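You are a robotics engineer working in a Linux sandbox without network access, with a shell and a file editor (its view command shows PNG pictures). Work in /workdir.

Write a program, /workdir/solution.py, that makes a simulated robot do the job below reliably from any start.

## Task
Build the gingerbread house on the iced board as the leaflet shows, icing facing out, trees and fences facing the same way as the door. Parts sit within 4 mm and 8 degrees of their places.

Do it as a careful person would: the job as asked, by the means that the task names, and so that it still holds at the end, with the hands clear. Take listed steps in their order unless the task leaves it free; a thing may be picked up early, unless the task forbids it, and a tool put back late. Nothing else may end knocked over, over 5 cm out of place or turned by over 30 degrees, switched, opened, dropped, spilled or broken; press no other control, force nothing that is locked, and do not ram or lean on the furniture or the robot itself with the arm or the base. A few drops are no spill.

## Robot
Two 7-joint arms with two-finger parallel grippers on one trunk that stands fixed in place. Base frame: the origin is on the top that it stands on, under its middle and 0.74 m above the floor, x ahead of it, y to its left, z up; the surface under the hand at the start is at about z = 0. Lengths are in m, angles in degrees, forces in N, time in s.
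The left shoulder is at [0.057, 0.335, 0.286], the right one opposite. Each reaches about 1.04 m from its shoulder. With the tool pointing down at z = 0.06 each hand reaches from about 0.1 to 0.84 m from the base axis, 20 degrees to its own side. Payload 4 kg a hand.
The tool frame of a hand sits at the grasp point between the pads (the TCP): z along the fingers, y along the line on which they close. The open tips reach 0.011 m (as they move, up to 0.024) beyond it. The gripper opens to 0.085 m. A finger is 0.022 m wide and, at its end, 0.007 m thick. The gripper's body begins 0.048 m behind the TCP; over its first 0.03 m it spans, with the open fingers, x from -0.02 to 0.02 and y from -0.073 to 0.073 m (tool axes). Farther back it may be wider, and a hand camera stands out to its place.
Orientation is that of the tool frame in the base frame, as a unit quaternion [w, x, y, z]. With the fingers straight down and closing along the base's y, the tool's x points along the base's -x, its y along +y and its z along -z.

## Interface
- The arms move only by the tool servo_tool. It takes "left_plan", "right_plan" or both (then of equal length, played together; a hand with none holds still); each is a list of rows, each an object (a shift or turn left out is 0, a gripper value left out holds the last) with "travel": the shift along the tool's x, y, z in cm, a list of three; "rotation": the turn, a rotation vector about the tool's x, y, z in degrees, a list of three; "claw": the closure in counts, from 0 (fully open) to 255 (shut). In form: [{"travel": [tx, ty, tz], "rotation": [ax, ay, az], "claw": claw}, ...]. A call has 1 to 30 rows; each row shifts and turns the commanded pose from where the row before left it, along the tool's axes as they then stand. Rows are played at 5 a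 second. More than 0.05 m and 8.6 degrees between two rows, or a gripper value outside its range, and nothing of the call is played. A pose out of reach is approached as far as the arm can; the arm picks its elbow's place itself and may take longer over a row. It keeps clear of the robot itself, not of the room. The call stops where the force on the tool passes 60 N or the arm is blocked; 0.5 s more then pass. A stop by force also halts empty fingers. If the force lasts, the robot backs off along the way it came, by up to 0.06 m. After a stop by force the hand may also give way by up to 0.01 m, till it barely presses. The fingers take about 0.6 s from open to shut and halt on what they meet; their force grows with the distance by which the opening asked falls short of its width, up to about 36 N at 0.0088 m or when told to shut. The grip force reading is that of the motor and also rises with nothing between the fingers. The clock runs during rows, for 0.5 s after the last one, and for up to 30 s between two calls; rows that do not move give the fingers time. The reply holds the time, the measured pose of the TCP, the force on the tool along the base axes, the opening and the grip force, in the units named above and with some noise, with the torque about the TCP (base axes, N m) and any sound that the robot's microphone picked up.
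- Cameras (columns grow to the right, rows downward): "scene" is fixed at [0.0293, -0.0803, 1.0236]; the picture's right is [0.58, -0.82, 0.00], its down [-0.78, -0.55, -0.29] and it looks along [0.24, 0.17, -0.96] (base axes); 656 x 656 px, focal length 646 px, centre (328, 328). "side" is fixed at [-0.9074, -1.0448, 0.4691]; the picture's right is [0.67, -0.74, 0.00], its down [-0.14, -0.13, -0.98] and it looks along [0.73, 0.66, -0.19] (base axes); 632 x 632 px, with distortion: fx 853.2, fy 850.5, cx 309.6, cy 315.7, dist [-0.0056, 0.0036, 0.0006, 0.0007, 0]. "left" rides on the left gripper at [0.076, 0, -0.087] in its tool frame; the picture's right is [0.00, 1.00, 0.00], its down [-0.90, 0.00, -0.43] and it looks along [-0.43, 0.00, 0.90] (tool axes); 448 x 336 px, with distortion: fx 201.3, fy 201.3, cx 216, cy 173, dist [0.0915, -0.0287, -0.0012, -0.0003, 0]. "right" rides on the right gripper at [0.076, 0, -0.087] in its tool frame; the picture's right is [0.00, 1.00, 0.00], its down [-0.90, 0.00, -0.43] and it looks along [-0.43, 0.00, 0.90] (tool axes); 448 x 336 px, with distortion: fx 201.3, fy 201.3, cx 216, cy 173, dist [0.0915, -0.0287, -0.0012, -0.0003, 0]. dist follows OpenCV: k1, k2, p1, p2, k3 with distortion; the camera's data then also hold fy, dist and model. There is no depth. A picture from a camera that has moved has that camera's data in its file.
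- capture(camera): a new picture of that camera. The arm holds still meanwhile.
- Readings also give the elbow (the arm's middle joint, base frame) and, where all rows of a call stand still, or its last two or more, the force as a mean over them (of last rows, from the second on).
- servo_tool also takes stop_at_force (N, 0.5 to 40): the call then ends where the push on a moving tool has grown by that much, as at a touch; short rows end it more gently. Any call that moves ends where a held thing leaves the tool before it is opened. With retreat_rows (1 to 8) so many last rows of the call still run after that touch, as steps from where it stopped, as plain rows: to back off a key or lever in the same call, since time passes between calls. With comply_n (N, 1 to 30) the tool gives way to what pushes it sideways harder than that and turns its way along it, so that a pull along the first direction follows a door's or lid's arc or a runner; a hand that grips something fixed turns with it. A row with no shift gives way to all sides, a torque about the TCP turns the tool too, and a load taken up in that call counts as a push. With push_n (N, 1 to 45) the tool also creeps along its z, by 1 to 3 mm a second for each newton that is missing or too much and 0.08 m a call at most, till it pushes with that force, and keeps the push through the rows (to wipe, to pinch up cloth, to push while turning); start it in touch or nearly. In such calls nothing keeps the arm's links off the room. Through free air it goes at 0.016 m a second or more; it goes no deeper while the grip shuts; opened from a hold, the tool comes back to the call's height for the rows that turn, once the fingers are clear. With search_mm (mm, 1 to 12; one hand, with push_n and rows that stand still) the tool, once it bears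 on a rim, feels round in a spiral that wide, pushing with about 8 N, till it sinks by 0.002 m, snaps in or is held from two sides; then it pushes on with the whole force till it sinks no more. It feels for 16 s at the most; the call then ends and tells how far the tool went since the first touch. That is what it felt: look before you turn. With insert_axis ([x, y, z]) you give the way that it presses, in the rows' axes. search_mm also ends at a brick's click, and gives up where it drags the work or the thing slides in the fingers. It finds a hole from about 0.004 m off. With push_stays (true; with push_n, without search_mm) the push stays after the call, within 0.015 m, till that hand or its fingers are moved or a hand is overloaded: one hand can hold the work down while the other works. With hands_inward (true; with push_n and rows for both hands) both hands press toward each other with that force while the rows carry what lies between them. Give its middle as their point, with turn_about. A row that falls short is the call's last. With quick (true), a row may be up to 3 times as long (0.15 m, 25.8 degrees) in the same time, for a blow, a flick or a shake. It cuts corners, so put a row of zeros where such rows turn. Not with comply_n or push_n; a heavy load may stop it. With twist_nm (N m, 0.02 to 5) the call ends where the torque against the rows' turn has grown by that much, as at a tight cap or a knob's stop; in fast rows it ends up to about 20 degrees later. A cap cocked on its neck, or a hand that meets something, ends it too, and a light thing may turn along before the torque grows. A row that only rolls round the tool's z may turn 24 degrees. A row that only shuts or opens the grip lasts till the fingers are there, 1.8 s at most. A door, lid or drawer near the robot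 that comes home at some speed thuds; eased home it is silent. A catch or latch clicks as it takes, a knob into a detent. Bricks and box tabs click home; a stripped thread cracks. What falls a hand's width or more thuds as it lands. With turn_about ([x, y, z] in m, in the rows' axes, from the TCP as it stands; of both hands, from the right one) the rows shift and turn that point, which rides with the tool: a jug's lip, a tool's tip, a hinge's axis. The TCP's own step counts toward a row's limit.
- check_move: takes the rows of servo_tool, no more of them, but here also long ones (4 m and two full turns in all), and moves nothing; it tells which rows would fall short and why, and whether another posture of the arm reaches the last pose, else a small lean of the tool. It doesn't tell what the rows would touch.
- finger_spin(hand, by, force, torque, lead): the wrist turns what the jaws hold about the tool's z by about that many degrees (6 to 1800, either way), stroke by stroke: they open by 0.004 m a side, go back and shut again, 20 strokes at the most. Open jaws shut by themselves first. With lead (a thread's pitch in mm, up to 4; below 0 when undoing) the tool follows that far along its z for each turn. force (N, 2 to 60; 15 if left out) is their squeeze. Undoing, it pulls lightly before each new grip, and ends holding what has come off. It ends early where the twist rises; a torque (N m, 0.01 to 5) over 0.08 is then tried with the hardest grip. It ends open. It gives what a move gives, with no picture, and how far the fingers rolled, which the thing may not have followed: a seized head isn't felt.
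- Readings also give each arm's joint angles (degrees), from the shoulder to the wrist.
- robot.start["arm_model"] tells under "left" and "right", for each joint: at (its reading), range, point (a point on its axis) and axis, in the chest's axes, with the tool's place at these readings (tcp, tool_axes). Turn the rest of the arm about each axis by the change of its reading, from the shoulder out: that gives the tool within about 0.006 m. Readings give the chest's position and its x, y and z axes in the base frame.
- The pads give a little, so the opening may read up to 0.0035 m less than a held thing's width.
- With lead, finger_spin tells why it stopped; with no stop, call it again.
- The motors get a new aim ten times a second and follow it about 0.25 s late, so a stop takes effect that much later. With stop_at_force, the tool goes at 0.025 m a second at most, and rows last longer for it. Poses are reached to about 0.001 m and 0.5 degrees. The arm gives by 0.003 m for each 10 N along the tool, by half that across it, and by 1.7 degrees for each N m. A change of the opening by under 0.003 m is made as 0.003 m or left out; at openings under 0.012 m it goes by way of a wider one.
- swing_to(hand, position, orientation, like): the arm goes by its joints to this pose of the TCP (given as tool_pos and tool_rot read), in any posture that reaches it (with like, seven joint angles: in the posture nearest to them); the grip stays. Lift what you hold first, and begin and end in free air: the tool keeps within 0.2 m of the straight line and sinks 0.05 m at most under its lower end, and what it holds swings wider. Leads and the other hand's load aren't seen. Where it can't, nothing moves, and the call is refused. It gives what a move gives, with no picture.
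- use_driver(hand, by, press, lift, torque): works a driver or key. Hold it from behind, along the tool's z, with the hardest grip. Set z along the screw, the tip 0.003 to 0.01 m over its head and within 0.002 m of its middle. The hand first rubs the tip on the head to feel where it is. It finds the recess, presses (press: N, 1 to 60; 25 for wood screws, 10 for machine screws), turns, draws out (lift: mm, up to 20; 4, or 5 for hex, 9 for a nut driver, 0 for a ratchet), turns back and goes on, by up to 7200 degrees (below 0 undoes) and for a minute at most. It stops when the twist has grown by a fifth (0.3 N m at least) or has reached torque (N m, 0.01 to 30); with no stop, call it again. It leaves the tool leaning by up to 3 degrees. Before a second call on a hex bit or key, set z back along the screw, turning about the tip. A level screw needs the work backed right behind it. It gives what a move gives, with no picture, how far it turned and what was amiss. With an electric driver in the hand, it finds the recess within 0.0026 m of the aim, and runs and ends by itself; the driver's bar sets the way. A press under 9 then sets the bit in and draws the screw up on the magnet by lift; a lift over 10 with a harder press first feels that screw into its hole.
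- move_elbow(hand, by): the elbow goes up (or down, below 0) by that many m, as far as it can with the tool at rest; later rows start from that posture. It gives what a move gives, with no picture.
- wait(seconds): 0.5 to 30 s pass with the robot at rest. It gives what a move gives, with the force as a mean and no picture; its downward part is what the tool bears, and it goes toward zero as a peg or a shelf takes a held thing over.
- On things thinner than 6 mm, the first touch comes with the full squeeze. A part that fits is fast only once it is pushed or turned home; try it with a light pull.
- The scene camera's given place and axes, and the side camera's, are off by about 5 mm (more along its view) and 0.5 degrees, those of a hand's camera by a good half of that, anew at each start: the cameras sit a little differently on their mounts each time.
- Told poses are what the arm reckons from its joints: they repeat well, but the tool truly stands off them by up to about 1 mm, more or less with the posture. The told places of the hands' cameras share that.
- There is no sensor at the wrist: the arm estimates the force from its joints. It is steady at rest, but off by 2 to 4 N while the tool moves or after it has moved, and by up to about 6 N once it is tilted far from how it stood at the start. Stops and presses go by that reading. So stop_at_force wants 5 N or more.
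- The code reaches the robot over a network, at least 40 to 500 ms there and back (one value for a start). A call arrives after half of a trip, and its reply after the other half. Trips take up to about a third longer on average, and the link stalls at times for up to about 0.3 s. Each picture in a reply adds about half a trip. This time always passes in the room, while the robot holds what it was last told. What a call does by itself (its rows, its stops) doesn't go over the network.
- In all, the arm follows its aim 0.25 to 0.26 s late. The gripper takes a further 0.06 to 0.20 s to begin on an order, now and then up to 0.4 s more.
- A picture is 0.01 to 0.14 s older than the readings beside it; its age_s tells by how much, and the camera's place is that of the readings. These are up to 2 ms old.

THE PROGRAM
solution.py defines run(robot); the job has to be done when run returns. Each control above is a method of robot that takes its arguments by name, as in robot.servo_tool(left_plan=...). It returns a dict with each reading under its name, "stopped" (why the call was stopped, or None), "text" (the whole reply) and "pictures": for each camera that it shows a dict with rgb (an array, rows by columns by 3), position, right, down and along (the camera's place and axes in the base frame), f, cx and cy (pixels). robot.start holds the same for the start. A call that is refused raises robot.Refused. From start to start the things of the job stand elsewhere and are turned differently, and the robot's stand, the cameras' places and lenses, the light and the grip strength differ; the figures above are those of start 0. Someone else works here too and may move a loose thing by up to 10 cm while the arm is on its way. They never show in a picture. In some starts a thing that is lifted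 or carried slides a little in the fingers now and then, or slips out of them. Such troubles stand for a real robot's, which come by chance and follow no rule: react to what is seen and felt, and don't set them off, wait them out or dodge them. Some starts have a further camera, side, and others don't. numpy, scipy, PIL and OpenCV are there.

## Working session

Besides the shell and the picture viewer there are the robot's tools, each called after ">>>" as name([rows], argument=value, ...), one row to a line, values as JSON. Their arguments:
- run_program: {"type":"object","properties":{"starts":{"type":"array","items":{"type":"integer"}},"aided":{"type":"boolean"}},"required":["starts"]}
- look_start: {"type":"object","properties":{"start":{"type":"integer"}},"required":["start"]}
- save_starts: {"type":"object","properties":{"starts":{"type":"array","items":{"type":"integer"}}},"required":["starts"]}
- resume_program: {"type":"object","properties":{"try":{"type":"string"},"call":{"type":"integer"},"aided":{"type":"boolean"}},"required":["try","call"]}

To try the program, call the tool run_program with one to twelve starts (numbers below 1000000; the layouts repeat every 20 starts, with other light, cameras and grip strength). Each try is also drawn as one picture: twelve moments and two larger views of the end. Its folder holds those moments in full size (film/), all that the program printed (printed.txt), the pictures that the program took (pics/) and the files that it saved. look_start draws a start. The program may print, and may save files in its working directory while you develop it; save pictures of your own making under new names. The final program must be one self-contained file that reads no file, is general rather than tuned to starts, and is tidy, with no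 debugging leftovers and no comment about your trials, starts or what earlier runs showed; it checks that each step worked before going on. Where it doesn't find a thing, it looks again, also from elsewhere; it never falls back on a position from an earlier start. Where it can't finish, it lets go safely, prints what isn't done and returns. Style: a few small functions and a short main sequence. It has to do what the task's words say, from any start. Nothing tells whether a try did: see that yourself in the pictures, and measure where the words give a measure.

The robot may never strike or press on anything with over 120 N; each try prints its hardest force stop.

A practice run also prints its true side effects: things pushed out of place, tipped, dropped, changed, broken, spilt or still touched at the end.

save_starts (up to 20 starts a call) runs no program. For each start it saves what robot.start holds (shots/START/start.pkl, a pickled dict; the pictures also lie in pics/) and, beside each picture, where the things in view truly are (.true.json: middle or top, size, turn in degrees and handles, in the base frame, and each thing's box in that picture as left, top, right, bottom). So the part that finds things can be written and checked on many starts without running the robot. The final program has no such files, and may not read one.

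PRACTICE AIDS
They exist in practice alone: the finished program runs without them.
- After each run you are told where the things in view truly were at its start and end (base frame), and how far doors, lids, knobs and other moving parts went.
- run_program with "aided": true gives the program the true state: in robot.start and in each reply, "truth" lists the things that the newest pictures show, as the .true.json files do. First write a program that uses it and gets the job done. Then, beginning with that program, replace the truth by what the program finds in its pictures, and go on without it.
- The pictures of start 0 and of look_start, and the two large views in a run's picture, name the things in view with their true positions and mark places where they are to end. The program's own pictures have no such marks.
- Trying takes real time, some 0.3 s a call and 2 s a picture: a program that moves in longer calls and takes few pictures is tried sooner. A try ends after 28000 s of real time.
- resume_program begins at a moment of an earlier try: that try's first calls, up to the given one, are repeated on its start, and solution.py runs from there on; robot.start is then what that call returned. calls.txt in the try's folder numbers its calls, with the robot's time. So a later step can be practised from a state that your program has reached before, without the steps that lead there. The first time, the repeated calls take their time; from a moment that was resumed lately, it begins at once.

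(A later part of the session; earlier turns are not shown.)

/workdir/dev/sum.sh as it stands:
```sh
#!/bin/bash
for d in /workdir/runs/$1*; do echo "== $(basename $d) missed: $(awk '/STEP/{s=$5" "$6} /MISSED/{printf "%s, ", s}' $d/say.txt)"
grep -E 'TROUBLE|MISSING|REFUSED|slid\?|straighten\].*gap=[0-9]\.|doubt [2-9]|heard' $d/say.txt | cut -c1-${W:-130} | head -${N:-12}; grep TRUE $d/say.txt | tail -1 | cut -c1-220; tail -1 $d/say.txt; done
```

>>> run_program(starts=[24,27,33,34,35,36], aided=true)

```text
start 24: the program ran to its end; ended at 1577 s after 676 calls; force stops 0; side effects: none; picture: runs/029_start24/film.png
truly, at the start (base frame, m): iced board middle [0.391, -0.034, 0.009], turned -85.0 degrees; door gable middle [0.404, 0.189, 0.059], turned -90.0 degrees; window gable middle [0.403, 0.329, 0.059], turned -90.0 degrees; gingerbread wall middle [0.343, 0.328, 0.038], turned -90.0 degrees; biscuit tree middle [0.381, -0.213, 0.041], turned -85.0 degrees; biscuit fence middle [0.324, -0.246, 0.025], turned -85.0 degrees; gingerbread wall middle [0.344, 0.188, 0.038], turned -90.0 degrees; biscuit tree middle [0.388, -0.289, 0.041], turned -85.0 degrees; biscuit fence middle [0.332, -0.346, 0.025], turned -85.0 degrees; red lollipop middle [0.513, -0.325, 0.008], turned 113.0 degrees; roof slab middle [0.242, 0.359, 0.012], turned -156.0 degrees; roof slab middle [0.23, 0.174, 0.012], turned 136.0 degrees; biscuit chimney middle [0.183, -0.325, 0.019], turned 82.0 degrees; biscuit rack middle [0.374, 0.258, 0.009], turned -90.0 degrees; gingerbread leaflet middle [0.629, -0.03, 0.133], turned -90.0 degrees; biscuit rack middle [0.358, -0.294, 0.009], turned -85.0 degrees
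truly, at the end (base frame, m): iced board middle [0.391, -0.034, 0.009], turned -85.0 degrees; door gable middle [0.381, -0.034, 0.059], turned -85.0 degrees; window gable middle [0.471, -0.027, 0.059], turned 95.0 degrees; gingerbread wall middle [0.43, -0.072, 0.038], turned 5.0 degrees; biscuit tree middle [0.333, 0.027, 0.041], turned -84.0 degrees; biscuit fence middle [0.293, 0.01, 0.025], turned -85.0 degrees; gingerbread wall middle [0.423, 0.01, 0.038], turned -175.0 degrees; biscuit tree middle [0.345, -0.105, 0.041], turned -85.0 degrees; biscuit fence middle [0.302, -0.095, 0.025], turned -85.0 degrees; red lollipop middle [0.342, -0.065, 0.04], turned 65.0 degrees; roof slab middle [0.429, -0.065, 0.098], turned -85.0 degrees; roof slab middle [0.423, 0.004, 0.098], turned 95.0 degrees; biscuit chimney middle [0.427, -0.03, 0.128], turned 95.0 degrees; piston rod middle [0.275, -0.54, 0.05], turned -90.0 degrees; star disc middle [0.275, -0.468, 0.033], turned -90.0 degrees; parts holder middle [0.275, -0.5, 0.016], turned -90.0 degrees
chimney: the chimney is not where it was
1576 #676 p175 cpu 180
The house is built.

start 27: the program ran to its end; ended at 532 s after 223 calls; force stops 0; side effects: gin front broken; picture: runs/029_start27/film.png
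truly, at the start (base frame, m): iced board middle [0.35, 0.03, 0.009], turned -88.0 degrees; door gable middle [0.371, 0.221, 0.059], turned -101.0 degrees; window gable middle [0.399, 0.358, 0.059], turned -101.0 degrees; gingerbread wall middle [0.34, 0.37, 0.038], turned -101.0 degrees; biscuit tree middle [0.389, -0.113, 0.041], turned -84.0 degrees; biscuit fence middle [0.332, -0.147, 0.025], turned -84.0 degrees; gingerbread wall middle [0.313, 0.232, 0.038], turned -101.0 degrees; biscuit tree middle [0.397, -0.188, 0.041], turned -84.0 degrees; biscuit fence middle [0.343, -0.247, 0.025], turned -84.0 degrees; red lollipop middle [0.111, -0.09, 0.008], turned 142.0 degrees; roof slab middle [0.198, 0.38, 0.012], turned -83.0 degrees; roof slab middle [0.062, 0.119, 0.012], turned 96.0 degrees; biscuit chimney middle [0.143, -0.237, 0.019], turned -171.0 degrees; gingerbread leaflet middle [0.579, 0.066, 0.133], turned -91.0 degrees; biscuit rack middle [0.368, -0.194, 0.009], turned -84.0 degrees; biscuit rack middle [0.356, 0.295, 0.009], turned -101.0 degrees
truly, at the end (base frame, m): iced board middle [0.35, 0.03, 0.009], turned -88.0 degrees; door gable middle [-8.499, 0.9, -60.687], turned -101.0 degrees; window gable middle [0.399, 0.358, 0.059], turned -101.0 degrees; gingerbread wall middle [0.34, 0.37, 0.038], turned -101.0 degrees; biscuit tree middle [0.389, -0.113, 0.041], turned -84.0 degrees; biscuit fence middle [0.332, -0.147, 0.025], turned -84.0 degrees; gingerbread wall middle [0.313, 0.232, 0.038], turned -101.0 degrees; biscuit tree middle [0.397, -0.188, 0.041], turned -84.0 degrees; biscuit fence middle [0.343, -0.247, 0.025], turned -84.0 degrees; red lollipop middle [0.111, -0.09, 0.008], turned 142.0 degrees; roof slab middle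 [0.198, 0.38, 0.012], turned -83.0 degrees; roof slab middle [0.062, 0.119, 0.012], turned 96.0 degrees; biscuit chimney middle [0.143, -0.237, 0.019], turned -171.0 degrees; piston rod middle [0.225, -0.49, 0.05], turned -90.0 degrees; press foot middle [0.315, -0.62, 0.013], turned -90.0 degrees; white piston middle [0.225, -0.73, 0.014], turned -90.0 degrees
 140 #63 p20   !! right None ['heard: crash']
door gable: the gable is not to be seen where it should be
 292 #127 p37   MISSING gable [np.float64(0.9), np.float64(0.22), np.float64(0.27), np.float64(0.1), np.float6
door gable: no door gable is to be found
 400 #171 p53   MISSING gable [np.float64(0.88), np.float64(0.14), np.float64(0.22), np.float64(0.14), np.floa
door gable: no door gable is to be found
 509 #215 p69   MISSING gable [np.float64(0.87), np.float64(0.18), np.float64(0.23), np.float64(0.1), np.float
 509 #215 p69   MISSING chimney [np.float64(0.45), np.float64(0.3), np.float64(0.25), np.float64(0.21), np.flo
door gable: no door gable is to be found
 532 #223 p70 cpu 77
Not done: door gable, window gable, left wall, right wall, left roof slab, right roof slab, chimney, left tree, right tree, lollipop, left fence, right fence

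start 33: the program ran to its end; ended at 1256 s after 614 calls; force stops 0; side effects: none; picture: runs/029_start33/film.png
truly, at the start (base frame, m): iced board middle [0.333, -0.031, 0.009], turned -85.0 degrees; door gable middle [0.474, 0.164, 0.059], turned -95.0 degrees; window gable middle [0.485, 0.304, 0.059], turned -95.0 degrees; gingerbread wall middle [0.425, 0.309, 0.038], turned -95.0 degrees; biscuit tree middle [0.432, -0.224, 0.041], turned -83.0 degrees; biscuit fence middle [0.376, -0.259, 0.025], turned -83.0 degrees; gingerbread wall middle [0.414, 0.169, 0.038], turned -95.0 degrees; biscuit tree middle [0.442, -0.299, 0.041], turned -83.0 degrees; biscuit fence middle [0.389, -0.358, 0.025], turned -83.0 degrees; red lollipop middle [0.175, -0.178, 0.008], turned -103.0 degrees; roof slab middle [0.301, 0.328, 0.012], turned 115.0 degrees; roof slab middle [0.274, 0.176, 0.012], turned -111.0 degrees; biscuit chimney middle [0.21, -0.35, 0.019], turned 93.0 degrees; biscuit rack middle [0.449, 0.237, 0.009], turned -95.0 degrees; biscuit rack middle [0.412, -0.305, 0.009], turned -83.0 degrees; chilled dough log middle [0.415, -0.45, 0.04], turned -90.0 degrees
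truly, at the end (base frame, m): iced board middle [0.333, -0.031, 0.009], turned -85.0 degrees; door gable middle [0.323, -0.031, 0.059], turned -85.0 degrees; window gable middle [0.414, -0.024, 0.059], turned 95.0 degrees; gingerbread wall middle [0.372, -0.069, 0.038], turned 5.0 degrees; biscuit tree middle [0.276, 0.03, 0.041], turned -85.0 degrees; biscuit fence middle [0.235, 0.014, 0.025], turned -85.0 degrees; gingerbread wall middle [0.365, 0.014, 0.038], turned -175.0 degrees; biscuit tree middle [0.287, -0.101, 0.041], turned -85.0 degrees; biscuit fence middle [0.245, -0.09, 0.025], turned -85.0 degrees; red lollipop middle [0.282, -0.059, 0.04], turned 47.0 degrees; roof slab middle [0.372, -0.062, 0.098], turned -85.0 degrees; roof slab middle [0.366, 0.007, 0.098], turned -85.0 degrees; biscuit chimney middle [0.369, -0.028, 0.128], turned 95.0 degrees; piston rod middle [0.275, -0.54, 0.05], turned -90.0 degrees; star disc middle [0.275, -0.468, 0.033], turned -90.0 degrees; parts holder middle [0.275, -0.5, 0.016], turned -90.0 degrees
1256 #614 p158 cpu 184
The house is built.

start 34: the program ran to its end; ended at 1460 s after 765 calls; force stops 0; side effects: none; picture: runs/029_start34/film.png
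truly, at the start (base frame, m): iced board middle [0.326, 0.03, 0.009], turned -91.0 degrees; door gable middle [0.429, 0.234, 0.059], turned -86.0 degrees; window gable middle [0.418, 0.374, 0.059], turned -86.0 degrees; gingerbread wall middle [0.358, 0.369, 0.038], turned -86.0 degrees; biscuit tree middle [0.359, -0.165, 0.041], turned -91.0 degrees; biscuit fence middle [0.298, -0.193, 0.025], turned -91.0 degrees; gingerbread wall middle [0.369, 0.23, 0.038], turned -86.0 degrees; biscuit tree middle [0.358, -0.241, 0.041], turned -91.0 degrees; biscuit fence middle [0.297, -0.293, 0.025], turned -91.0 degrees; red lollipop middle [0.101, -0.151, 0.008], turned -95.0 degrees; roof slab middle [0.215, 0.366, 0.012], turned -98.0 degrees; roof slab middle [0.154, 0.215, 0.012], turned -84.0 degrees; biscuit chimney middle [0.12, 0.089, 0.019], turned 106.0 degrees; gingerbread leaflet middle [0.577, -0.068, 0.133], turned -91.0 degrees; biscuit rack middle [0.393, 0.302, 0.009], turned -86.0 degrees; biscuit rack middle [0.328, -0.243, 0.009], turned -91.0 degrees
truly, at the end (base frame, m): iced board middle [0.326, 0.03, 0.009], turned -92.0 degrees; door gable middle [0.316, 0.031, 0.059], turned -92.0 degrees; window gable middle [0.406, 0.028, 0.059], turned 88.0 degrees; gingerbread wall middle [0.359, -0.012, 0.038], turned -2.0 degrees; biscuit tree middle [0.275, 0.097, 0.041], turned -92.0 degrees; biscuit fence middle [0.233, 0.085, 0.025], turned -92.0 degrees; gingerbread wall middle [0.361, 0.07, 0.038], turned 178.0 degrees; biscuit tree middle [0.272, -0.034, 0.041], turned -92.0 degrees; biscuit fence middle [0.23, -0.019, 0.025], turned -91.0 degrees; red lollipop middle [0.273, 0.006, 0.04], turned -37.0 degrees; roof slab middle [0.36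, -0.005, 0.098], turned 88.0 degrees; roof slab middle [0.362, 0.064, 0.098], turned 88.0 degrees; biscuit chimney middle [0.361, 0.029, 0.128], turned 88.0 degrees; piston rod middle [0.225, -0.49, 0.05], turned -90.0 degrees; press foot middle [0.315, -0.62, 0.013], turned -90.0 degrees; white piston middle [0.225, -0.73, 0.014], turned -90.0 degrees
 100 #45 p18   MISSING lollipop [np.float64(0.21), np.float64(0.25), np.float64(0.19), np.float64(0.22), np.fl
lollipop: no lollipop is to be found
1031 #532 p134   !! left stopped in row 5 (left hand): the held thing left the tool; the commanded pose is now
lollipop: the left arm was stopped: stopped in row 5 (left hand): the held thing left the tool; the commanded pose is now the measured one
1188 #605 p155   !! left stopped in row 4 (left hand): the force on the tool changed by as much as was asked; 
1193 #612 p159   !! left stopped in row 4 (left hand): the force on the tool changed by as much as was asked; 
1198 #619 p163   !! left stopped in row 3 (left hand): the force on the tool changed by as much as was asked; 
1205 #629 p167   !! left stopped in row 4 (left hand): the force on the tool changed by as much as was asked; 
1460 #765 p204 cpu 216
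Not done: left wall

start 35: the program ran to its end; ended at 1265 s after 620 calls; force stops 0; side effects: none; picture: runs/029_start35/film.png
truly, at the start (base frame, m): iced board middle [0.336, -0.081, 0.009], turned -84.0 degrees; door gable middle [0.413, 0.135, 0.059], turned -88.0 degrees; window gable middle [0.408, 0.275, 0.059], turned -88.0 degrees; gingerbread wall middle [0.348, 0.273, 0.038], turned -88.0 degrees; biscuit tree middle [0.363, -0.258, 0.041], turned -86.0 degrees; biscuit fence middle [0.305, -0.29, 0.025], turned -86.0 degrees; gingerbread wall middle [0.353, 0.133, 0.038], turned -88.0 degrees; biscuit tree middle [0.368, -0.333, 0.041], turned -86.0 degrees; biscuit fence middle [0.312, -0.39, 0.025], turned -86.0 degrees; red lollipop middle [0.406, -0.283, 0.008], turned -153.0 degrees; roof slab middle [0.17, 0.221, 0.012], turned -142.0 degrees; roof slab middle [0.149, 0.101, 0.012], turned -95.0 degrees; biscuit chimney middle [0.188, -0.312, 0.019], turned 147.0 degrees; gingerbread leaflet middle [0.579, -0.08, 0.133], turned -90.0 degrees; biscuit rack middle [0.38, 0.204, 0.009], turned -88.0 degrees; biscuit rack middle [0.338, -0.338, 0.009], turned -86.0 degrees
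truly, at the end (base frame, m): iced board middle [0.336, -0.081, 0.009], turned -84.0 degrees; door gable middle [0.326, -0.082, 0.059], turned -84.0 degrees; window gable middle [0.416, -0.073, 0.059], turned 96.0 degrees; gingerbread wall middle [0.375, -0.119, 0.038], turned 6.0 degrees; biscuit tree middle [0.278, -0.02, 0.041], turned -84.0 degrees; biscuit fence middle [0.238, -0.039, 0.025], turned -84.0 degrees; gingerbread wall middle [0.367, -0.036, 0.038], turned -174.0 degrees; biscuit tree middle [0.291, -0.152, 0.041], turned -84.0 degrees; biscuit fence middle [0.248, -0.142, 0.025], turned -84.0 degrees; red lollipop middle [0.287, -0.112, 0.04], turned 133.0 degrees; roof slab middle [0.374, -0.112, 0.098], turned 96.0 degrees; roof slab middle [0.368, -0.044, 0.098], turned -84.0 degrees; biscuit chimney middle [0.372, -0.078, 0.128], turned 96.0 degrees; piston rod middle [0.225, -0.59, 0.05], turned -90.0 degrees; star disc middle [0.225, -0.518, 0.033], turned -90.0 degrees; parts holder middle [0.225, -0.55, 0.016], turned -90.0 degrees
1265 #620 p156 cpu 154
The house is built.

start 36: the program ran to its end; ended at 147 s after 49 calls; force stops 0; side effects: none; picture: runs/029_start36/film.png
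truly, at the start (base frame, m): iced board middle [0.39, -0.044, 0.009], turned -91.0 degrees; door gable middle [0.454, 0.166, 0.059], turned -92.0 degrees; window gable middle [0.459, 0.305, 0.059], turned -92.0 degrees; gingerbread wall middle [0.4, 0.308, 0.038], turned -92.0 degrees; biscuit tree middle [0.467, -0.194, 0.041], turned -90.0 degrees; biscuit fence middle [0.407, -0.222, 0.025], turned -90.0 degrees; gingerbread wall middle [0.394, 0.168, 0.038], turned -92.0 degrees; biscuit tree middle [0.467, -0.27, 0.041], turned -90.0 degrees; biscuit fence middle [0.406, -0.322, 0.025], turned -90.0 degrees; red lollipop middle [0.314, -0.324, 0.008], turned -138.0 degrees; roof slab middle [0.254, 0.315, 0.012], turned -149.0 degrees; roof slab middle [0.216, 0.149, 0.012], turned -78.0 degrees; biscuit chimney middle [0.195, -0.222, 0.019], turned -53.0 degrees; biscuit rack middle [0.437, -0.272, 0.009], turned -90.0 degrees; gingerbread leaflet middle [0.627, -0.051, 0.133], turned -89.0 degrees; biscuit rack middle [0.427, 0.237, 0.009], turned -92.0 degrees
truly, at the end (base frame, m): iced board middle [0.39, -0.044, 0.009], turned -91.0 degrees; door gable middle [0.454, 0.166, 0.059], turned -92.0 degrees; window gable middle [0.459, 0.305, 0.059], turned -92.0 degrees; gingerbread wall middle [0.4, 0.308, 0.038], turned -92.0 degrees; biscuit tree middle [0.467, -0.194, 0.041], turned -90.0 degrees; biscuit fence middle [0.407, -0.222, 0.025], turned -90.0 degrees; gingerbread wall middle [0.394, 0.168, 0.038], turned -92.0 degrees; biscuit tree middle [0.467, -0.27, 0.041], turned -90.0 degrees; biscuit fence middle [0.406, -0.322, 0.025], turned -90.0 degrees; red lollipop middle [0.314, -0.324, 0.008], turned -138.0 degrees; roof slab middle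 [0.254, 0.315, 0.012], turned -149.0 degrees; roof slab middle [0.216, 0.149, 0.012], turned -78.0 degrees; biscuit chimney middle [0.195, -0.222, 0.019], turned -53.0 degrees; piston rod middle [0.275, -0.54, 0.05], turned -90.0 degrees; star disc middle [0.275, -0.468, 0.033], turned -90.0 degrees; parts holder middle [0.275, -0.5, 0.016], turned -90.0 degrees
 106 #46 p18   MISSING gable [np.float64(0.41), np.float64(0.39), np.float64(0.23), np.float64(0.18), np.float
 106 #46 p18   MISSING roof slab [np.float64(0.24), np.float64(0.1), np.float64(0.08), np.float64(0.12), np.fl
 106 #46 p18   MISSING wall [np.float64(0.53), np.float64(0.37), np.float64(0.35), np.float64(0.23), np.float6
 106 #46 p18   MISSING fence [np.float64(0.3), np.float64(0.39), np.float64(0.0), np.float64(0.48), np.float64
 106 #46 p18   MISSING chimney [np.float64(0.11), np.float64(0.19), np.float64(0.11), np.float64(0.15), np.flo
 106 #46 p18   MISSING lollipop [np.float64(0.14), np.float64(0.17), np.float64(0.02), np.float64(0.09), np.fl
door gable: no door gable is to be found
 106 #47 p19   MISSING roof slab [np.float64(0.86), np.float64(0.35), np.float64(0.32), np.float64(0.19), np.f
 106 #47 p19   MISSING fence [np.float64(0.0), np.float64(0.0), np.float64(0.66), np.float64(0.0), np.float64(
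 106 #47 p19   MISSING chimney [np.float64(0.0), np.float64(0.0), np.float64(0.0), np.float64(0.21), np.float6
door gable: no hand can get a close look
 106 #48 p20   MISSING roof slab [np.float64(0.85), np.float64(0.33), np.float64(0.29), np.float64(0.17), np.f
 106 #48 p20   MISSING fence [np.float64(0.0), np.float64(0.78), np.float64(0.0), np.float64(0.0), np.float64(
 106 #48 p20   MISSING chimney [np.float64(0.0), np.float64(0.0), np.float64(0.0), np.float64(0.21), np.float6
door gable: no hand can get a close look
 106 #49 p21   MISSING roof slab [np.float64(0.84), np.float64(0.33), np.float64(0.22), np.float64(0.33), np.f
 106 #49 p21   MISSING fence [np.float64(0.0), np.float64(0.75), np.float64(0.0), np.float64(0.0), np.float64(
 106 #49 p21   MISSING chimney [np.float64(0.0), np.float64(0.0), np.float64(0.0), np.float64(0.21), np.float6
door gable: no hand can get a close look
 106 #49 p21 cpu 49
Not done: door gable, window gable, left wall, right wall, left roof slab, right roof slab, chimney, left tree, right tree, lollipop, left fence, right fence
```

```bash
cd /workdir/dev; ./sum.sh 029 | grep -v 'slid?\|PLACED'
```

```text
== 029_start24 missed: 
 774 #333 p87 TROUBLE the chimney is not where it was
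1532 #660 p172   TRUE ga[0 1 1]/0 ga[0 0 1]/0 wa[1 0 0]/0 wa[1 0 0]/0 ro[0 2 0]/40 ro[ 0 -1  0]/40 ch[1 1 0]/0 tr[0 0 0]/0 tr[ 0 -1  0]/0 lo[ 1 -1  0]/0 fe[0 0 0]/0 fe[ 0 -1  0]/0
== 029_start27 missed: 
 140 #63 p20   !! right None ['heard: crash']
 170 #74 p22 TROUBLE the gable is not to be seen where it should be
 292 #127 p37   MISSING gable [np.float64(0.9), np.float64(0.22), np.float64(0.27), np.float64(0.1), np.float64(0.14), np.float64(
 309 #130 p38 TROUBLE no door gable is to be found
 400 #171 p53   MISSING gable [np.float64(0.88), np.float64(0.14), np.float64(0.22), np.float64(0.14), np.float64(0.21), np.float6
 418 #174 p54 TROUBLE no door gable is to be found
 509 #215 p69   MISSING gable [np.float64(0.87), np.float64(0.18), np.float64(0.23), np.float64(0.1), np.float64(0.14), np.float64
 509 #215 p69   MISSING chimney [np.float64(0.45), np.float64(0.3), np.float64(0.25), np.float64(0.21), np.float64(0.26), np.float
 523 #218 p70 TROUBLE no door gable is to be found
 532 #223 p70 cpu 77
== 029_start33 missed: 
1223 #599 p155   TRUE ga[0 1 1]/0 ga[1 0 1]/0 wa[1 1 0]/0 wa[1 0 0]/0 ro[1 2 0]/40 ro[ 1 -1  0]/40 ch[1 0 0]/0 tr[1 0 0]/0 tr[0 0 0]/0 lo[-1  2  0]/6 fe[0 1 0]/0 fe[1 1 0]/0
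== 029_start34 missed: lollipop , lollipop , lollipop , lollipop , 
 100 #45 p18   MISSING lollipop [np.float64(0.21), np.float64(0.25), np.float64(0.19), np.float64(0.22), np.float64(0.27), np.floa
 869 #474 p117 TROUBLE no lollipop is to be found
1031 #532 p134 TROUBLE the left arm was stopped: stopped in row 5 (left hand): the held thing left the tool; the commanded pose is
1411 #745 p201   TRUE ga[0 1 1]/0 ga[0 1 1]/0 wa[-1  0  0]/0 wa[-1  1  0]/0 ro[0 2 0]/40 ro[0 0 0]/40 ch[0 0 0]/0 tr[-1 -1  0]/0 tr[0 0 0]/0 lo[0 0 0]/0 fe[-1  0  0]/0 fe[0 0 0]/0
== 029_start35 missed: 
1220 #602 p153   TRUE ga[0 0 1]/0 ga[0 0 1]/0 wa[1 0 0]/0 wa[0 0 0]/0 ro[1 0 0]/40 ro[ 0 -1  0]/40 ch[ 1 -1  0]/0 tr[1 1 0]/0 tr[0 0 0]/0 lo[0 0 0]/0 fe[1 0 0]/0 fe[0 1 0]/0
== 029_start36 missed: 
 106 #46 p18   MISSING gable [np.float64(0.41), np.float64(0.39), np.float64(0.23), np.float64(0.18), np.float64(0.16), np.float64
 106 #46 p18   MISSING roof slab [np.float64(0.24), np.float64(0.1), np.float64(0.08), np.float64(0.12), np.float64(0.19), np.floa
 106 #46 p18   MISSING wall [np.float64(0.53), np.float64(0.37), np.float64(0.35), np.float64(0.23), np.float64(0.31), np.float64(
 106 #46 p18   MISSING fence [np.float64(0.3), np.float64(0.39), np.float64(0.0), np.float64(0.48), np.float64(0.18), np.float64(0
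 106 #46 p18   MISSING chimney [np.float64(0.11), np.float64(0.19), np.float64(0.11), np.float64(0.15), np.float64(0.19), np.float
 106 #46 p18   MISSING lollipop [np.float64(0.14), np.float64(0.17), np.float64(0.02), np.float64(0.09), np.float64(0.11), np.floa
 106 #46 p18 TROUBLE no door gable is to be found
 106 #47 p19   MISSING roof slab [np.float64(0.86), np.float64(0.35), np.float64(0.32), np.float64(0.19), np.float64(0.05), np.flo
 106 #47 p19   MISSING fence [np.float64(0.0), np.float64(0.0), np.float64(0.66), np.float64(0.0), np.float64(0.0), np.float64(0.0
 106 #47 p19   MISSING chimney [np.float64(0.0), np.float64(0.0), np.float64(0.0), np.float64(0.21), np.float64(0.18), np.float64(
 106 #47 p19 TROUBLE no hand can get a close look
 106 #48 p20   MISSING roof slab [np.float64(0.85), np.float64(0.33), np.float64(0.29), np.float64(0.17), np.float64(0.06), np.flo
 106 #49 p21 cpu 49
```

```bash
cd /workdir/dev; ls; wc -l p*.py; ls ../runs | tail -30
```

```text
M0.pkl
a.txt
b.txt
ba.py
base.py
build.sh
col.py
dbg.py
e1.py
e10.py
e11.py
e12.py
e13.py
e2.py
e3.py
e4.py
e5.py
e6.py
e7.py
e8.py
e9.py
f2.py
face.py
last_build.py
lib.py
mont.py
o1.txt
o2.txt
o3.txt
old
p1_geom.py
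p2_see.py
p3_arm.py
p4_site.py
p5_plan.py
p6_work.py
plot.py
r.py
res.sh
sim.py
sub.py
sum.sh
t1.py
t10.py
t11.py
t12.py
t13.py
t2.py
t20.py
t21.py
t22.py
t23.py
t24.py
t25.py
t26.py
t27.py
t28.py
t3.py
t30.py
t31.py
t32.py
t33.py
t34.py
t4.py
t5.py
t6.py
t7.py
t8.py
t9.py
vb.py
vf.py
vis0.py
vr.py
wall.npy
  338 p1_geom.py
  344 p2_see.py
  407 p3_arm.py
  214 p4_site.py
  223 p5_plan.py
  286 p6_work.py
   14 plot.py
 1826 total
017_start5
017_start6
018_start5
019_start5
020_start1
020_start2
020_start3
020_start6
021_start6
022_start1
022_start12
022_start2
022_start3
023_start12
024_start12
025_start1
026_start24
026_start27
026_start28
026_start29
026_start30
026_start31
027_start29
028_start29
029_start24
029_start27
029_start33
029_start34
029_start35
029_start36
```

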